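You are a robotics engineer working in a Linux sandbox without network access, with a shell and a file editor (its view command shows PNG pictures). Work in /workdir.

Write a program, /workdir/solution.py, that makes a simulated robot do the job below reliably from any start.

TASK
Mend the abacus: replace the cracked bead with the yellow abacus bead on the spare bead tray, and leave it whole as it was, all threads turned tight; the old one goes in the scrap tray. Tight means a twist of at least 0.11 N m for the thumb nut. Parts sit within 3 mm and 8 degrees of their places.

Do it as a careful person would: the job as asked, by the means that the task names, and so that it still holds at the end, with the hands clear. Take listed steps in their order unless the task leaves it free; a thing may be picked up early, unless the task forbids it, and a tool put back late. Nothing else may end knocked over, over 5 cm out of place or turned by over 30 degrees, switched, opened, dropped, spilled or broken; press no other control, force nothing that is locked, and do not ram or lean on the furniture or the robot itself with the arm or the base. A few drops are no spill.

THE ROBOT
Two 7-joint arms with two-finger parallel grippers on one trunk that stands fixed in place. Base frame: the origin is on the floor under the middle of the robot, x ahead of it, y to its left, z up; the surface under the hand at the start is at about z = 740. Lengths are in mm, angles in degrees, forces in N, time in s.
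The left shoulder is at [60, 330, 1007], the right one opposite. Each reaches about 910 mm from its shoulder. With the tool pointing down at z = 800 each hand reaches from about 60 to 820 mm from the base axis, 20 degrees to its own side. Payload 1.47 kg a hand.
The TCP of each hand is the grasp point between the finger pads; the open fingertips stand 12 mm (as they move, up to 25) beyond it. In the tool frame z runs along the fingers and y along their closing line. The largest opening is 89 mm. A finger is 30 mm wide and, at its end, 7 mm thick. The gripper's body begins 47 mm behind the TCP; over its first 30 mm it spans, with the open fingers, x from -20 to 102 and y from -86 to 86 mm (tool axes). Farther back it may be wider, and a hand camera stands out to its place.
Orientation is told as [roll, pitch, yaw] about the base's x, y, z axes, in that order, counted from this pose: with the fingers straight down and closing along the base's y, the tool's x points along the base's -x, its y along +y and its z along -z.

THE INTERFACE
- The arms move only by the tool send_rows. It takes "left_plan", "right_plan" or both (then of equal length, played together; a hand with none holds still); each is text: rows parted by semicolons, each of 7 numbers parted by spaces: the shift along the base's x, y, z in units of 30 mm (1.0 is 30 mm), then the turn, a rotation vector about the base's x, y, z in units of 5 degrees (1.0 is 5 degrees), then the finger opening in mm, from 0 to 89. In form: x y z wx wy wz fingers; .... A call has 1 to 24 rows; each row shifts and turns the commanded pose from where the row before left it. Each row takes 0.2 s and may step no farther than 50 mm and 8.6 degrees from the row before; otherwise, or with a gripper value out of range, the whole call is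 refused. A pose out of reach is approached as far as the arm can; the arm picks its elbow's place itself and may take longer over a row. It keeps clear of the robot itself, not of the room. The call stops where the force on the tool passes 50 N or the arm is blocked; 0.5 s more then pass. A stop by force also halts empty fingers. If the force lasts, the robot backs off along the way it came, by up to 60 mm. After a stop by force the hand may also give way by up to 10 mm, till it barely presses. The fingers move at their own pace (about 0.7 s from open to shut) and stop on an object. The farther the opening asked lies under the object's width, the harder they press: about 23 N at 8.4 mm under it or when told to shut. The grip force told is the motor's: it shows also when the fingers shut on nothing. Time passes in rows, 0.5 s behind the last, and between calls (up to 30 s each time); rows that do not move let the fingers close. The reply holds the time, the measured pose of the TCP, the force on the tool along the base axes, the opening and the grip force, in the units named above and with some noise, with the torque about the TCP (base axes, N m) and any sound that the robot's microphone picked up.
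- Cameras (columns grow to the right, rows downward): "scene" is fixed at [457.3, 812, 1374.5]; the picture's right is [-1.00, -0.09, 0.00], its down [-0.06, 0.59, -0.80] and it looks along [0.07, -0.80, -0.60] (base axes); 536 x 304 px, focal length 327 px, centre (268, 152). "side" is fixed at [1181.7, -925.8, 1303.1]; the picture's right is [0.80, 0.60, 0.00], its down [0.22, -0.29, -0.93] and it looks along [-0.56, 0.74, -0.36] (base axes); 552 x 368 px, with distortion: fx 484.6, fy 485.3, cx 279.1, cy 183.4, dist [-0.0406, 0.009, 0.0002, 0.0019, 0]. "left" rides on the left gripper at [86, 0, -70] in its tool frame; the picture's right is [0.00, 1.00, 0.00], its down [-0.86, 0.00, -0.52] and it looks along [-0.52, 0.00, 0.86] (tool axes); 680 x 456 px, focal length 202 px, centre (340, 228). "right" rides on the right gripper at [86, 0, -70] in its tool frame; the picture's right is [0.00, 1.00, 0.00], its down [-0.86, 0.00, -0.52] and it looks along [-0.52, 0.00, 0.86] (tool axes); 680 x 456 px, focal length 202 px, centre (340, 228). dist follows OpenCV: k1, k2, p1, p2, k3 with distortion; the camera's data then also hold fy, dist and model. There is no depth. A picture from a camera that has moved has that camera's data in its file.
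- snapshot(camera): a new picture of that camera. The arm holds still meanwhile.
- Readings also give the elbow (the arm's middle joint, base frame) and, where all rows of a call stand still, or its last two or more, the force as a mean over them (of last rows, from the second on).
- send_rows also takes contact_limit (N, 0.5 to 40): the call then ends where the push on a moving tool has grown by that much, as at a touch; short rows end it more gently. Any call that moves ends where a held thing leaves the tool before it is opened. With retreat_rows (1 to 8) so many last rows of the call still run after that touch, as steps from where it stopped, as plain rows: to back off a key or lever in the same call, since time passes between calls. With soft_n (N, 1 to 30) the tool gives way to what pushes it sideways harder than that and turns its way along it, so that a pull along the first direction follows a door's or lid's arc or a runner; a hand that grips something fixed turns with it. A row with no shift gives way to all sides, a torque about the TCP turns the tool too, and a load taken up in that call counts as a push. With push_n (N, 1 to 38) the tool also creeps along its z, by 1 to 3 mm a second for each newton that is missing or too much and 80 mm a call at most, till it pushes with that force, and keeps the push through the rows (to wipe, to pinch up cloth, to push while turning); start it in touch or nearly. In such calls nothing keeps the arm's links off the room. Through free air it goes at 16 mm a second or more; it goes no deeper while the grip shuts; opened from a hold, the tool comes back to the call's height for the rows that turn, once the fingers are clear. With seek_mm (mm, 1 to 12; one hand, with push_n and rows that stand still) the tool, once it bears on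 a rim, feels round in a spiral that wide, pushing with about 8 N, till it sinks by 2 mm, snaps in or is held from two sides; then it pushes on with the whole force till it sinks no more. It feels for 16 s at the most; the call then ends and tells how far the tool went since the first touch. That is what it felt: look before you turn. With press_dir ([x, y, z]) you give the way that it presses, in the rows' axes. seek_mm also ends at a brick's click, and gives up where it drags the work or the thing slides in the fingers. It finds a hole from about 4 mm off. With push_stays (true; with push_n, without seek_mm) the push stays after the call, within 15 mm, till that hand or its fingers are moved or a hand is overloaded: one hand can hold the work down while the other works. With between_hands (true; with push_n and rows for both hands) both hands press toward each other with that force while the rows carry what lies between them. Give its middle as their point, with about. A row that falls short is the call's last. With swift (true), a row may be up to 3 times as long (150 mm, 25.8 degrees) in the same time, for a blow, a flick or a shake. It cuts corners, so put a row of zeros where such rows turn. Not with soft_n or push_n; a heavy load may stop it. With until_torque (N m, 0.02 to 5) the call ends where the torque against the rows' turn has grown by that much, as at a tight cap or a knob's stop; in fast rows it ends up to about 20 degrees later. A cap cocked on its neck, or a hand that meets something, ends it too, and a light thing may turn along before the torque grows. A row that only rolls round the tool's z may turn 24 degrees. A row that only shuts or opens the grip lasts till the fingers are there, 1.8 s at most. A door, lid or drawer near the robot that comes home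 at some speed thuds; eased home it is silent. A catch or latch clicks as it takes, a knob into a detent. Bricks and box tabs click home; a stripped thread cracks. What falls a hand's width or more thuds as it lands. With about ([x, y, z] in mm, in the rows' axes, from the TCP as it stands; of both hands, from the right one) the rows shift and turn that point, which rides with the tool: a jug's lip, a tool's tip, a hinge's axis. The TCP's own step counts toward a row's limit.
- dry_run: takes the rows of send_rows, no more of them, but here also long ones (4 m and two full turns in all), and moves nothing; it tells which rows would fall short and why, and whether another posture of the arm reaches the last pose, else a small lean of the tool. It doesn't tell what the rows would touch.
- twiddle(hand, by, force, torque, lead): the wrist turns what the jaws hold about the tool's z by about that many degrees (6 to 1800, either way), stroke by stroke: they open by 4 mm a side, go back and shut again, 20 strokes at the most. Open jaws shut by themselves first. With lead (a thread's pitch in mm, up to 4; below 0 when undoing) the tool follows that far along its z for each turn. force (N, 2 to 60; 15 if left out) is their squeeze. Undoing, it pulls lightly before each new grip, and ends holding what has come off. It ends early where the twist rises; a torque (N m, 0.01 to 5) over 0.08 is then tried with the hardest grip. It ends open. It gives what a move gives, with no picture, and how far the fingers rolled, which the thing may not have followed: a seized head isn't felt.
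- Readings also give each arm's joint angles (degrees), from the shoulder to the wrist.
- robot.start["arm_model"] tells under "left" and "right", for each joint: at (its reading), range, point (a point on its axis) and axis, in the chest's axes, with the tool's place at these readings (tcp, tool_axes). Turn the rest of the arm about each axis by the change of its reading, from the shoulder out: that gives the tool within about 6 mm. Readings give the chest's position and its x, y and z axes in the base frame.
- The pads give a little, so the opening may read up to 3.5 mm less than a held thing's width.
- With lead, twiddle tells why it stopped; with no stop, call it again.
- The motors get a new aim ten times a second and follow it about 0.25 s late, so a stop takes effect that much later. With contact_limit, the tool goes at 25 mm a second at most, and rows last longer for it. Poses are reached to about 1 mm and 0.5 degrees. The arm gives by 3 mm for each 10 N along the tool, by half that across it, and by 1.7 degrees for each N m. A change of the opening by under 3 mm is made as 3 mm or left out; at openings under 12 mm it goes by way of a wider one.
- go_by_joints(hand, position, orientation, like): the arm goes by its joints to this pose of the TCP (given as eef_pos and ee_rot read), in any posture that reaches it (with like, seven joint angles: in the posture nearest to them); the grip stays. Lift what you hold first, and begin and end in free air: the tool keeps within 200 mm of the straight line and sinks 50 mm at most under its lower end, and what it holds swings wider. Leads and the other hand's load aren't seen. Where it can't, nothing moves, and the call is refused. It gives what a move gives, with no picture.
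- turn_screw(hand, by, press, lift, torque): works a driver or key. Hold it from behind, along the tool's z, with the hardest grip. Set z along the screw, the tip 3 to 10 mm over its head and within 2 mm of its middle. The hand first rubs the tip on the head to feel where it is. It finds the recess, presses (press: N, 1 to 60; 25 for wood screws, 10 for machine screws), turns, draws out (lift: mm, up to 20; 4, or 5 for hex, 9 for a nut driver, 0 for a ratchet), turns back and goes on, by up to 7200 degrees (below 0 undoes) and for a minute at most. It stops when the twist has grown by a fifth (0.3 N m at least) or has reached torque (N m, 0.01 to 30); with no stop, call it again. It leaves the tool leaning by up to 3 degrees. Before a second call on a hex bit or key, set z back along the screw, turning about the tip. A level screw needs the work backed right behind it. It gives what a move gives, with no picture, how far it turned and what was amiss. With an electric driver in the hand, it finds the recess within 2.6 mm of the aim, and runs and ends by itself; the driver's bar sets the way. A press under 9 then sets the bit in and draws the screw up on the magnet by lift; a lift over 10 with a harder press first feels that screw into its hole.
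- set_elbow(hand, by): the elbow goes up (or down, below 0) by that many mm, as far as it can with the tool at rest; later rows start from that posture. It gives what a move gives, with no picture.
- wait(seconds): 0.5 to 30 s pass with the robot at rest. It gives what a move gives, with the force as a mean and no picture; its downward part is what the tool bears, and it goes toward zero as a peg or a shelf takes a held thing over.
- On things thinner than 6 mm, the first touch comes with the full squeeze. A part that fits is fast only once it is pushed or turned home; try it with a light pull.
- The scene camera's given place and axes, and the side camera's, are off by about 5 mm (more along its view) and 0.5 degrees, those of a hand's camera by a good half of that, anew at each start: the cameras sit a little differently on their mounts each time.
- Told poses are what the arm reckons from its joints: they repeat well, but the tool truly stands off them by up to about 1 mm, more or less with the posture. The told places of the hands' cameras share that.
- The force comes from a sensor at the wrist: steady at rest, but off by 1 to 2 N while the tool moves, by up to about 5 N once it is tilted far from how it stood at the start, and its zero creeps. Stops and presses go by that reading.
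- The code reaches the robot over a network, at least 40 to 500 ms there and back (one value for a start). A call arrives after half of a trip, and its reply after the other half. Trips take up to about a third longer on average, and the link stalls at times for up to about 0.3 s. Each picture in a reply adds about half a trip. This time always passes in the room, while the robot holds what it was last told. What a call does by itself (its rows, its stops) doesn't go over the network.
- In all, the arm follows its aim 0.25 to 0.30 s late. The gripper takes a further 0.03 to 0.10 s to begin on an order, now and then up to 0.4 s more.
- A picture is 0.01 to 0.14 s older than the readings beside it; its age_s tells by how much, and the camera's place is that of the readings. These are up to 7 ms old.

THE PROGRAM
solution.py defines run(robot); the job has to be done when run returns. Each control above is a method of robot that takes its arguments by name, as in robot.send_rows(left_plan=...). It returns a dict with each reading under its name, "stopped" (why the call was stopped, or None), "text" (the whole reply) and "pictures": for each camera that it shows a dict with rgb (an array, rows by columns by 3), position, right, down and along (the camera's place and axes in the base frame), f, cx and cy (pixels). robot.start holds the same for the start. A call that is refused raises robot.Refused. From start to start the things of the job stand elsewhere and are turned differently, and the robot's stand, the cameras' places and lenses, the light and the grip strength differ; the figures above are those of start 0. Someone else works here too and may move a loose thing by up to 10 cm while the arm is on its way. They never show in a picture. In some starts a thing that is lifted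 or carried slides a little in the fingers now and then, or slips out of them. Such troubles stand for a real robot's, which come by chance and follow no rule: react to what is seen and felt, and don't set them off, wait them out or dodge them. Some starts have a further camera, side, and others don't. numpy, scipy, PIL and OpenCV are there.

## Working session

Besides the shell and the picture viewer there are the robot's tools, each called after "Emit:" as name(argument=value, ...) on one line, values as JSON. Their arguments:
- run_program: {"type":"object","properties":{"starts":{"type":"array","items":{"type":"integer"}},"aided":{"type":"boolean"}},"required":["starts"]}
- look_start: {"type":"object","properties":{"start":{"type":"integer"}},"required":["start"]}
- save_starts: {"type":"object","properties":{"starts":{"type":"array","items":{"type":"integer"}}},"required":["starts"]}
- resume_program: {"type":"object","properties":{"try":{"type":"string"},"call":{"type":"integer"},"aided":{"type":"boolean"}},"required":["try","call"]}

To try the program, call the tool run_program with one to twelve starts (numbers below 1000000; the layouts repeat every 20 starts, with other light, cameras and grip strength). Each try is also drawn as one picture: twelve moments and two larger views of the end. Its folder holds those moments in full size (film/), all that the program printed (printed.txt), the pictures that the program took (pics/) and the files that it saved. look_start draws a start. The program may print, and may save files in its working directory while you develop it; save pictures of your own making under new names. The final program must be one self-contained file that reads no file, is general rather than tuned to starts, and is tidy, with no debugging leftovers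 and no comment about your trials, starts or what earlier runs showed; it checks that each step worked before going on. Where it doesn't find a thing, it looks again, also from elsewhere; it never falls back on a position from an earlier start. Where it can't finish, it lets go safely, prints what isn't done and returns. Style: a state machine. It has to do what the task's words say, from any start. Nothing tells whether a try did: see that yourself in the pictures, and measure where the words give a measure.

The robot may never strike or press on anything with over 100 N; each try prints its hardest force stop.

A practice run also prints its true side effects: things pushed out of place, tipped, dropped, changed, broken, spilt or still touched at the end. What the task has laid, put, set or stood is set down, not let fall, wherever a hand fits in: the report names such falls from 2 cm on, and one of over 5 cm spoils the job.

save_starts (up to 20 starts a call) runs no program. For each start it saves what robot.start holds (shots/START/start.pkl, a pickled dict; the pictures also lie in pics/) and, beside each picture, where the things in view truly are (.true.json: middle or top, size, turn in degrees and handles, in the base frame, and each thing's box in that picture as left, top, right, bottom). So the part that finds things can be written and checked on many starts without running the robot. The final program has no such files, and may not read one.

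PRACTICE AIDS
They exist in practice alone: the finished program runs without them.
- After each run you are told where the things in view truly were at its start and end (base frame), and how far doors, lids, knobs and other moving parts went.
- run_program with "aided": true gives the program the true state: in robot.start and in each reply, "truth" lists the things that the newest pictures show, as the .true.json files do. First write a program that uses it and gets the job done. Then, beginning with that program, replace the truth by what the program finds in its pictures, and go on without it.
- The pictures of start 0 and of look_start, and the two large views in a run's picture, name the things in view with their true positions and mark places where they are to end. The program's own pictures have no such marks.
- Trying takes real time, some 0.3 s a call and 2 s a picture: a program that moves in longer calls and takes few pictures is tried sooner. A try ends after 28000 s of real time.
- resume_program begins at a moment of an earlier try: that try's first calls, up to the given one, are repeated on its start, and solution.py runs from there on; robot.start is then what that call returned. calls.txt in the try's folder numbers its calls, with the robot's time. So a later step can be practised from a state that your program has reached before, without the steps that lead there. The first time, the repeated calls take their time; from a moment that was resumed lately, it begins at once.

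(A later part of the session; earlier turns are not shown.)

```bash
cd /workdir && ls && cat lib0.py && cat mk.sh && ls runs && cat e7.py
```

```text
e1.py
e2.py
e3.py
e4.py
e5.py
e6.py
e7.py
lib0.py
m1.py
mk.sh
mont.py
ortho.py
pics
runs
shots
shots.py
solution.py
start0
summ.py
v
import numpy as np, pickle, time
from scipy.spatial.transform import Rotation as Rot
R0=np.diag([-1.,1,-1])
SH={'left':np.array([60.,330,1007]),'right':np.array([60.,-330,1007])}
def rpy2R(r): return Rot.from_euler('xyz',r,degrees=True).as_matrix()@R0
def toolR(hd,tilt=0.):
    return Rot.from_euler('ZY',[hd,-tilt],degrees=True).as_matrix()@np.diag([1.,-1,-1])
def wrap(a): return (a+180)%360-180
class Bot:
    def __init__(s,robot):
        s.r=robot; s.last=robot.start; s.grip={h:89 if robot.start[h+'_finger_gap']>85 else (0 if robot.start[h+'_finger_force']>5 else robot.start[h+'_finger_gap']) for h in('left','right')}; s.shots=[]; s.wall={}; s.dt=0; s.cmd={}
    def pose(s,h): return np.array(s.last[h+'_eef_pos'],float), rpy2R(s.last[h+'_ee_rot'])
    def armdir(s,h,p): d=p-SH[h]; return np.degrees(np.arctan2(d[1],d[0]))
    def ht(s,h):
        p,R=s.pose(h); hd=np.degrees(np.arctan2(R[0,1],-R[1,1])); j7=s.last[h+'_joint angles'][6]
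        g=s.armdir(h,p)+(j7 if h=='left' else -j7); hd=g+wrap(hd-g)
        return hd,np.degrees(np.arcsin(R[2,0]))
    def call(s,name,**k):
        t0=time.time(); c0=s.last['clock']; r=getattr(s.r,name)(**k); w=s.wall.setdefault(name,[0,0,0]); w[0]+=1; w[1]+=time.time()-t0; w[2]+=r.get('clock',c0)-c0; s.dt=time.time()-t0
        s.last={**s.last,**r}
        return r
    def show(s,h,tag=''):
        l=s.last; hd,t=s.ht(h)
        print(tag,'t',l['clock'],'w%.0f'%s.dt,'p',l[h+'_eef_pos'],'hd %.1f tilt %.1f'%(hd,t),'F',l[h+'_contact_force'],'T',l[h+'_wrist_torque'],'gap',l[h+'_finger_gap'],l[h+'_finger_force'],'j',l[h+'_joint angles'],'stop',(l['stopped'] or '')[:90])
    def sync(s,h):
        p,R=s.pose(h); s.cmd[h]=(p,R)
    def move(s,h,p,hd=None,tilt=None,grip=None,step=40,rstep=8,**k):
        if h not in s.cmd: s.sync(h)
        p0,Ra=s.cmd[h]; h0,t0=s.ht(h); p=np.array(p,float)
        keep=hd is None and tilt is None
        hd=h0 if hd is None else hd; tilt=t0 if tilt is None else tilt
        if grip is not None: s.grip[h]=grip
        d=p-p0
        n=int(max(1,np.ceil(np.linalg.norm(d)/step),np.ceil(np.hypot(hd-h0,tilt-t0)/rstep)))
        rows=[]
        for i in range(1,n+1):
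            Rb=Ra if keep else toolR(h0+(hd-h0)*i/n,t0+(tilt-t0)*i/n); w=Rot.from_matrix(Rb@Ra.T).as_rotvec(degrees=True); Ra=Rb
            rows.append(' '.join('%.5f'%v for v in [*(d/n/30),*(w/5),s.grip[h]]))
        while rows:
            r=s.call('send_rows',**{h+'_plan':';'.join(rows[:24])},**k); rows=rows[24:]
            if r['stopped']:
                print('STOP',r['stopped'][:100]); q=s.pose(h)[0]
                if "row's line" in r['stopped'] and keep: s.cmd[h]=(p0+d*((q-p0)@d)/(d@d),Ra)
                else: s.sync(h)
                return r
        s.cmd[h]=(p,Ra)
        e=np.linalg.norm(s.pose(h)[0]-p); h1,t1=s.ht(h)
        if (e>3 or abs(h1-hd)>2) and 'push_n' not in k: s.show(h,'SHORT'); s.save(); raise SystemError('short')
        return r
    def still(s,h,grip=None,n=1,**k):
        if grip is not None: s.grip[h]=grip
        return s.call('send_rows',**{h+'_plan':';'.join(['0 0 0 0 0 0 %g'%s.grip[h]]*n)},**k)
    def weigh(s,h,tag=''):
        s.call('wait',seconds=1.0); print(tag,'mean',s.last[h+'_mean force'],s.last[h+'_eef_pos'])
    def snap(s,cam,tag=''):
        r=s.call('snapshot',camera=cam); p=r['pictures'][cam]
        s.shots.append(dict(tag=tag,cam=cam,pic=p,read={k:v for k,v in s.last.items() if k not in('pictures','arm_model')}))
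        return p
    def save(s): pickle.dump(s.shots,open('shots.pkl','wb'))
cat lib0.py $1 > solution.py
002_start0
003_start0
004_start0
005_start0
006_start0
007_start0
008_start10
009_start16
009_start17
def run(robot):
    b=Bot(robot); h='left'; print('wall',time.time())
    def frame():
        T=b.last['truth']; ab=[t for t in T if t['name']=='abacus base'][0]
        print('truth',ab['centre'],ab['yaw'])
        return np.array(ab['centre'])*[1,1,0],ab['yaw']+90
    c,yaw=frame()
    f=np.array([np.cos(np.radians(yaw)),np.sin(np.radians(yaw)),0]); l=np.array([-f[1],f[0],0])
    W=lambda u,v,z: c+u*l+v*f+[0,0,z]
    Z=lambda p,z: np.array([p[0],p[1],z],float)
    b.move('right',[330,-430,1050])
    ad=b.armdir(h,c)
    r=b.call('dry_run',left_plan='20 0 0 0 0 0 89'); print({k:v for k,v in r.items() if k!='truth'})
    r=b.call('dry_run',left_plan='1 0 0 0 0 0 89'); print({k:v for k,v in r.items() if k!='truth'})
    b.move(h,Z(b.pose(h)[0],1080))
    r=b.call('go_by_joints',hand=h,position=W(0,0,1060).tolist(),orientation=[0,0,wrap(ad+180)],like=[-ad,20,0,90,0,70,0]); b.sync(h); b.show(h,'gbj'); print(r['text'][-300:])
    b.snap(h,'cal0')
    b.move(h,W(0,-30,990),yaw,0); b.snap(h,'cal1')
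    b.move(h,W(0,0,980),ad-150,0,grip=42); b.snap(h,'cal2')
    b.move(h,W(0,0,940),step=5,contact_limit=4); b.show(h)
    def roll(deg,dz,per,**k):
        n=int(np.ceil(abs(deg)/per)); h0=b.ht(h)[0]
        r=b.call('send_rows',left_plan=';'.join(['0 0 %f 0 0 %f %g'%(dz/n/30,deg/n/5,b.grip[h])]*n),**k)
        p,R=b.cmd[h]; b.cmd[h]=(p+[0,0,dz],Rot.from_euler('z',deg,degrees=True).as_matrix()@R)
        if r['stopped']: b.sync(h)
        return b.ht(h)[0]-h0
    b.still(h,grip=0); b.show(h,'grip')
    for i in range(4): roll(5,0,2.5); b.show(h,'undo5')
    tot=20+roll(280,0,23.9); b.show(h,'undo flat')
    for i in range(10):
        b.still(h,grip=38); z=b.pose(h)[0][2]; roll(-300,0,23.9); b.show(h,' back'); b.still(h,grip=0)
        tot+=roll(300,0.83,23.9); b.show(h,'undo %d'%tot)
        if i>=3:
            p=b.cmd[h][0]; r=b.move(h,p+[0,0,16],step=1.5,contact_limit=2.5); b.show(h,' pull')
            if not r['stopped']: break
            b.move(h,p)
    b.snap(h,'off'); c,_=frame(); print(b.wall)
    b.move(h,Z(b.cmd[h][0],968)); b.snap(h,'off2')
    r=b.move(h,Z(b.cmd[h][0],938),step=1.5,contact_limit=3); b.show(h,'set on')
    tot=0
    for i in range(12):
        tot+=roll(-300,0,23.9 if i<5 else 12.5,push_n=3,until_torque=0.06); b.sync(h); b.show(h,'do %d'%tot)
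        if b.last['stopped']: break
        b.still(h,grip=38); roll(300,0,23.9); b.still(h,grip=0)
    for i in range(14):
        tot+=roll(-2,0,2); b.show(h,'tight %d'%tot)
        if abs(b.last[h+'_wrist_torque'][2])>0.2: break
    b.still(h,grip=45); b.move(h,Z(b.pose(h)[0],985),yaw if abs(yaw-b.ht(h)[0])<30 else None); b.snap(h,'end'); frame(); print(b.wall); print('wall',time.time())
    b.save()
```

```bash
cd /workdir && cat shots.py mont.py ortho.py m1.py summ.py; ls shots/0 shots/0/pics; cat shots/0/pics/*left*.true.json | head -80
```

```text
import pickle,sys,cv2,numpy as np
# shots.py run cols scale crop idx...
S=pickle.load(open(f'runs/{sys.argv[1]}/shots.pkl','rb')); cols=int(sys.argv[2]); sc=float(sys.argv[3])
box=None if sys.argv[4]=='-' else tuple(map(int,sys.argv[4].split(',')))
idx=[int(a) for a in sys.argv[5:]] or range(len(S))
ims=[]
for i in idx:
    s=S[i]; im=s['pic']['rgb']
    if box: im=im[box[1]:box[3],box[0]:box[2]]
    im=cv2.resize(np.ascontiguousarray(im),None,fx=sc,fy=sc,interpolation=cv2.INTER_CUBIC if sc>1 else cv2.INTER_AREA)
    cv2.putText(im,f"{i} {s['tag']}",(4,16),0,0.55,(0,255,255),2); ims.append(im)
w=max(i.shape[1] for i in ims); h=max(i.shape[0] for i in ims)
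W=np.zeros((h*((len(ims)+cols-1)//cols),w*cols,3),np.uint8)
for k,i in enumerate(ims): W[(k//cols)*h:(k//cols)*h+i.shape[0],(k%cols)*w:(k%cols)*w+i.shape[1]]=i
cv2.imwrite('v/a.png',W[...,::-1])
import sys
from PIL import Image
# usage: mont.py out cols scale [l,t,r,b] files...
out=sys.argv[1]; cols=int(sys.argv[2]); sc=float(sys.argv[3]); box=None if sys.argv[4]=='-' else tuple(map(int,sys.argv[4].split(',')))
ims=[Image.open(f).convert('RGB') for f in sys.argv[5:]]
if box: ims=[i.crop(box) for i in ims]
ims=[i.resize((int(i.width*sc),int(i.height*sc)),Image.BICUBIC) for i in ims]
w=max(i.width for i in ims); h=max(i.height for i in ims)
W=Image.new('RGB',(w*cols,h*((len(ims)+cols-1)//cols)))
for k,i in enumerate(ims): W.paste(i,((k%cols)*w,(k//cols)*h))
W.save(out)
import pickle,cv2,numpy as np,json,glob
def proj(p,P):
    R=np.stack([p['right'],p['down'],p['along']],1); q=(P-p['position'])@R
    x=q[...,0]/q[...,2]; y=q[...,1]/q[...,2]
    if 'dist' in p:
        k1,k2,p1,p2,k3=p['dist']; r2=x*x+y*y; g=1+k1*r2+k2*r2*r2
        x,y=x*g+2*p1*x*y+p2*(r2+2*x*x), y*g+p1*(r2+2*y*y)+2*p2*x*y
    return np.where(q[...,2]>0,p['cx']+p['f']*x,-9), p['cy']+p.get('fy',p['f'])*y
xs=np.arange(950,200,-2.); ys=np.arange(600,-600,-2.)
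X,Y=np.meshgrid(xs,ys,indexing='ij'); P=np.stack([X,Y,np.full_like(X,740)],-1)
for part in (0,1):
  out=[]
  for s in range(part*10,part*10+10):
    d=pickle.load(open(f'shots/{s}/start.pkl','rb'))
    im=None
    for c in ('scene','side','left','right'):
        p=d['pictures'][c]; u,v=proj(p,P)
        w=cv2.remap(p['rgb'],(u-.5).astype('f4'),(v-.5).astype('f4'),cv2.INTER_LINEAR)
        m=(u>1)&(v>1)&(u<p['rgb'].shape[1]-1)&(v<p['rgb'].shape[0]-1)
        if im is None: im=w; M=m
        else: im[~M]=w[~M]; M|=m
    px=lambda x,y:(int((600-y)/2),int((950-x)/2))
    for sy,col in((330,(255,0,0)),(-330,(0,0,255))):
        cv2.circle(im,px(60,sy),350,col,1)
    for y in range(-500,600,100):
        for x in range(300,950,100): cv2.circle(im,px(x,y),1,(0,255,255) if y else (255,255,255),-1)
    cv2.putText(im,str(s),(4,24),0,0.9,(0,255,255),2)
    out.append(im)
  out+= [np.zeros_like(im)]*2
  cv2.imwrite(f'v/{"ab"[part]}.png',np.vstack([np.hstack(out[i*3:i*3+3]) for i in range(4)])[...,::-1])
import pickle,numpy as np
from scipy.optimize import least_squares
from scipy.spatial.transform import Rotation as Rot
S=pickle.load(open('runs/003_start0/shots.pkl','rb'))
pic={s['tag']:s['pic'] for s in S}
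yaw=np.radians(-22); f=np.array([np.cos(yaw),np.sin(yaw),0]); l=np.array([-f[1],f[0],0]); c=np.array([633,-12,0.])
W=lambda u,v,z: c+u*l+v*f+[0,0,z]
def cam(p,x):
    R=np.stack([p['right'],p['down'],p['along']],1); 
    return np.array(p['position'])+R@x[:3], R@Rot.from_rotvec(x[3:6],degrees=True).as_matrix()
def proj(p,x,P):
    o,R=cam(p,x); q=(P-o)@R
    return np.array([p['cx']+p['f']*q[0]/q[2],p['cy']+p['f']*q[1]/q[2]])
B=lambda X,Y:np.array([510-X/5,330-Y/5]); A=lambda X,Y:np.array([510-X/5,300-Y/5])
def obs(g):
    zt,zb,hl,hw,uh,ur=g
    return [('t45',B(163,530),(110,-14,866)),('t45',B(1543,533),(-110,-14,866)),('t45',B(168,598),(110,-14,854)),('t45',B(1538,601),(-110,-14,854)),
 ('t45',B(163,1197),(110,-40,764)),('t45',B(1537,1207),(-110,-40,764)),('t45',B(181,1300),(110,-40,740)),('t45',B(1520,1305),(-110,-40,740)),
 ('t45',B(110,243),(hl,-hw,zt)),('t45',B(1594,240),(-hl,-hw,zt)),('t45',B(119,323),(hl,-hw,zb)),('t45',B(1588,324),(-hl,-hw,zb)),
 ('top965',A(85,364),(hl,-hw,zt)),('top965',A(1626,379),(-hl,-hw,zt)),('top965',A(152,210),(hl,hw,zt)),('top965',A(1556,224),(-hl,hw,zt)),
 ('top965',A(243,488),(110,-14,866)),('top965',A(1468,501),(-110,-14,866)),('top965',A(422,745),(110,-40,764)),('top965',A(1282,757),(-110,-40,764)),
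 ('top965',A(222,287),(uh,0,zt)),('top965',A(1485,300),(-uh,0,zt)),('top965',A(516,289),(ur,0,zt)),('top965',A(1190,297),(-ur,0,zt))]
def res(x):
    return np.concatenate([proj(pic[t],x[:6],W(*P))-px for t,px,P in obs(x[6:])]+[x[:3]/10,x[3:6]/1])
r=least_squares(res,np.r_[np.zeros(6),910,898,110,14,95,50]); print(r.x.round(2)); print(r.fun.round(1))
x=r.x[:6]
def back(t,px,v=0):
    p=pic[t]; o,R=cam(p,x); d=R@np.array([(px[0]-p['cx'])/p['f'],(px[1]-p['cy'])/p['f'],1])
    s=(v-(o-c)@f)/(d@f); P=o+s*d
    return np.round([(P-c)@l,(P-c)@f,P[2]],1)
for n,X,Y,v in [('nut head L',757,120,0),('nut head R',938,120,0),('top',848,57,-12),('head bot',848,163,-12),('head bot side',760,155,0),('neck L',795,200,0),('neck R',903,200,0),('rod L',831,360,0),('rod R',866,360,0),('rodL',833,630,0),('rodR',863,630,0),
  ('sleeve',243,340,0),('sleeve',313,340,0),('sleeve',1385,340,0),('sleeve',1458,340,0),('post',260,610,0),('post',370,610,0),('bead',745,450,0),('bead',953,450,0),('beadband top',848,458,-18),('beadband bot',848,502,-18),('bead top',800,400,0),('bead top',897,400,0)]:
    print(n,back('t45',B(X,Y),v))
def backz(t,px,z):
    p=pic[t]; o,R=cam(p,x); d=R@np.array([(px[0]-p['cx'])/p['f'],(px[1]-p['cy'])/p['f'],1])
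    s=(z-o[2])/d[2]; P=o+s*d
    return np.round([(P-c)@l,(P-c)@f,P[2]],1)
for n,X,Y in [('h',192,287),('h',252,287),('h',488,289),('h',543,289),('h',1161,297),('h',1217,297),('h',1454,300),('h',1516,300)]: print(n,backz('top965',A(X,Y),r.x[6]))
import json,glob,pickle
for s in range(20):
    T={}
    for f in glob.glob(f'shots/{s}/pics/*.true.json'):
        for t in json.load(open(f))['things']:
            T[(t['name'],tuple(t['centre']))]=t
    d=pickle.load(open(f'shots/{s}/start.pkl','rb'))
    print('=====',s,list(d['pictures']),d['left_eef_pos'],d['right_eef_pos'],d['chest position'], d['left_ee_rot'], d['right_ee_rot'], [ (p['f'],p['rgb'].shape) for p in d['pictures'].values()])
    from collections import defaultdict
    G=defaultdict(list)
    for (n,c),t in sorted(T.items()):
        G[(n,c[0],c[1],tuple(t['size']),t['yaw'])].append(c[2])
    for k,v in G.items(): print('  ',k,v)
shots/0:
pics
start.pkl

shots/0/pics:
000_left.json
000_left.png
000_left.true.json
000_right.json
000_right.png
000_right.true.json
000_scene.json
000_scene.png
000_scene.true.json
000_side.json
000_side.png
000_side.true.json
{"time_s": 0.0, "things": [{"name": "abacus base", "centre": [633.0, -12.0, 830.0], "size": [220.0, 80.0, 181.0], "yaw": -112.0, "tilt": 0, "foot_top_z": [740.0, 921.0], "box": [200, 237, 311, 320]}, {"name": "blue abacus bead", "centre": [652.0, 34.0, 773.0], "size": [36.0, 34.0, 18.0], "yaw": -112.0, "tilt": 0, "foot_top_z": [764.0, 782.0], "box": [278, 266, 291, 275]}, {"name": "blue abacus bead", "centre": [652.0, 34.0, 791.0], "size": [36.0, 34.0, 18.0], "yaw": -112.0, "tilt": 0, "foot_top_z": [782.0, 800.0], "box": [276, 271, 290, 281]}, {"name": "blue abacus bead", "centre": [652.0, 34.0, 809.0], "size": [36.0, 34.0, 18.0], "yaw": -112.0, "tilt": 0, "foot_top_z":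 [800.0, 818.0], "box": [274, 275, 289, 285]}, {"name": "blue abacus bead", "centre": [652.0, 34.0, 827.0], "size": [36.0, 34.0, 18.0], "yaw": -112.0, "tilt": 0, "foot_top_z": [818.0, 836.0], "box": [272, 281, 287, 293]}, {"name": "yellow abacus bead", "centre": [633.0, -12.0, 773.0], "size": [36.0, 34.0, 18.0], "yaw": -112.0, "tilt": 0, "foot_top_z": [764.0, 782.0], "box": [260, 261, 274, 270]}, {"name": "yellow abacus bead", "centre": [633.0, -12.0, 791.0], "size": [36.0, 34.0, 18.0], "yaw": -112.0, "tilt": 0, "foot_top_z": [782.0, 800.0], "box": [257, 265, 272, 275]}, {"name": "yellow abacus bead", "centre": [633.0, -12.0, 809.0], "size": [36.0, 34.0, 18.0], "yaw": -112.0, "tilt": 0, "foot_top_z": [800.0, 818.0], "box": [255, 270, 270, 280]}, {"name": "yellow abacus bead", "centre": [624.0, 404.0, 753.0], "size": [36.0, 34.0, 18.0], "yaw": -104.0, "tilt": 0, "foot_top_z": [744.0, 762.0], "box": [411, 254, 425, 266]}, {"name": "green abacus bead", "centre": [614.0, -58.0, 773.0], "size": [36.0, 34.0, 18.0], "yaw": -112.0, "tilt": 0, "foot_top_z": [764.0, 782.0], "box": [241, 255, 255, 266]}, {"name": "green abacus bead", "centre": [614.0, -58.0, 791.0], "size": [36.0, 34.0, 18.0], "yaw": -112.0, "tilt": 0, "foot_top_z": [782.0, 800.0], "box": [239, 259, 253, 268]}, {"name": "green abacus bead", "centre": [614.0, -58.0, 809.0], "size": [36.0, 34.0, 18.0], "yaw": -112.0, "tilt": 0, "foot_top_z": [800.0, 818.0]}, {"name": "green abacus bead", "centre": [614.0, -58.0, 827.0], "size": [36.0, 34.0, 18.0], "yaw": -112.0, "tilt": 0, "foot_top_z": [818.0, 836.0]}, {"name": "abacus beam", "centre": [633.0, -12.0, 860.0], "size": [220.0, 28.0, 12.0], "yaw": -112.0, "tilt": 0, "foot_top_z": [854.0, 866.0], "box": [204, 273, 302, 309]}, {"name": "red abacus bead", "centre": [652.0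, 34.0, 875.0], "size": [36.0, 34.0, 18.0], "yaw": -112.0, "tilt": 0, "foot_top_z": [866.0, 884.0], "box": [266, 296, 282, 309]}, {"name": "red abacus bead", "centre": [633.0, -12.0, 875.0], "size": [36.0, 34.0, 18.0], "yaw": -112.0, "tilt": 0, "foot_top_z": [866.0, 884.0]}]}
```

```bash
cd /workdir && python3 shots.py 008_start10 4 0.6 - 0 1 2 3 4 5 6 7 8 9 10 11 12 13 14 15 16 17 18 19 20 21 22 23 && cp v/a.png v/b.png && python3 shots.py 008_start10 4 0.6 - $(seq 24 55)
```

```text
(no output)
```

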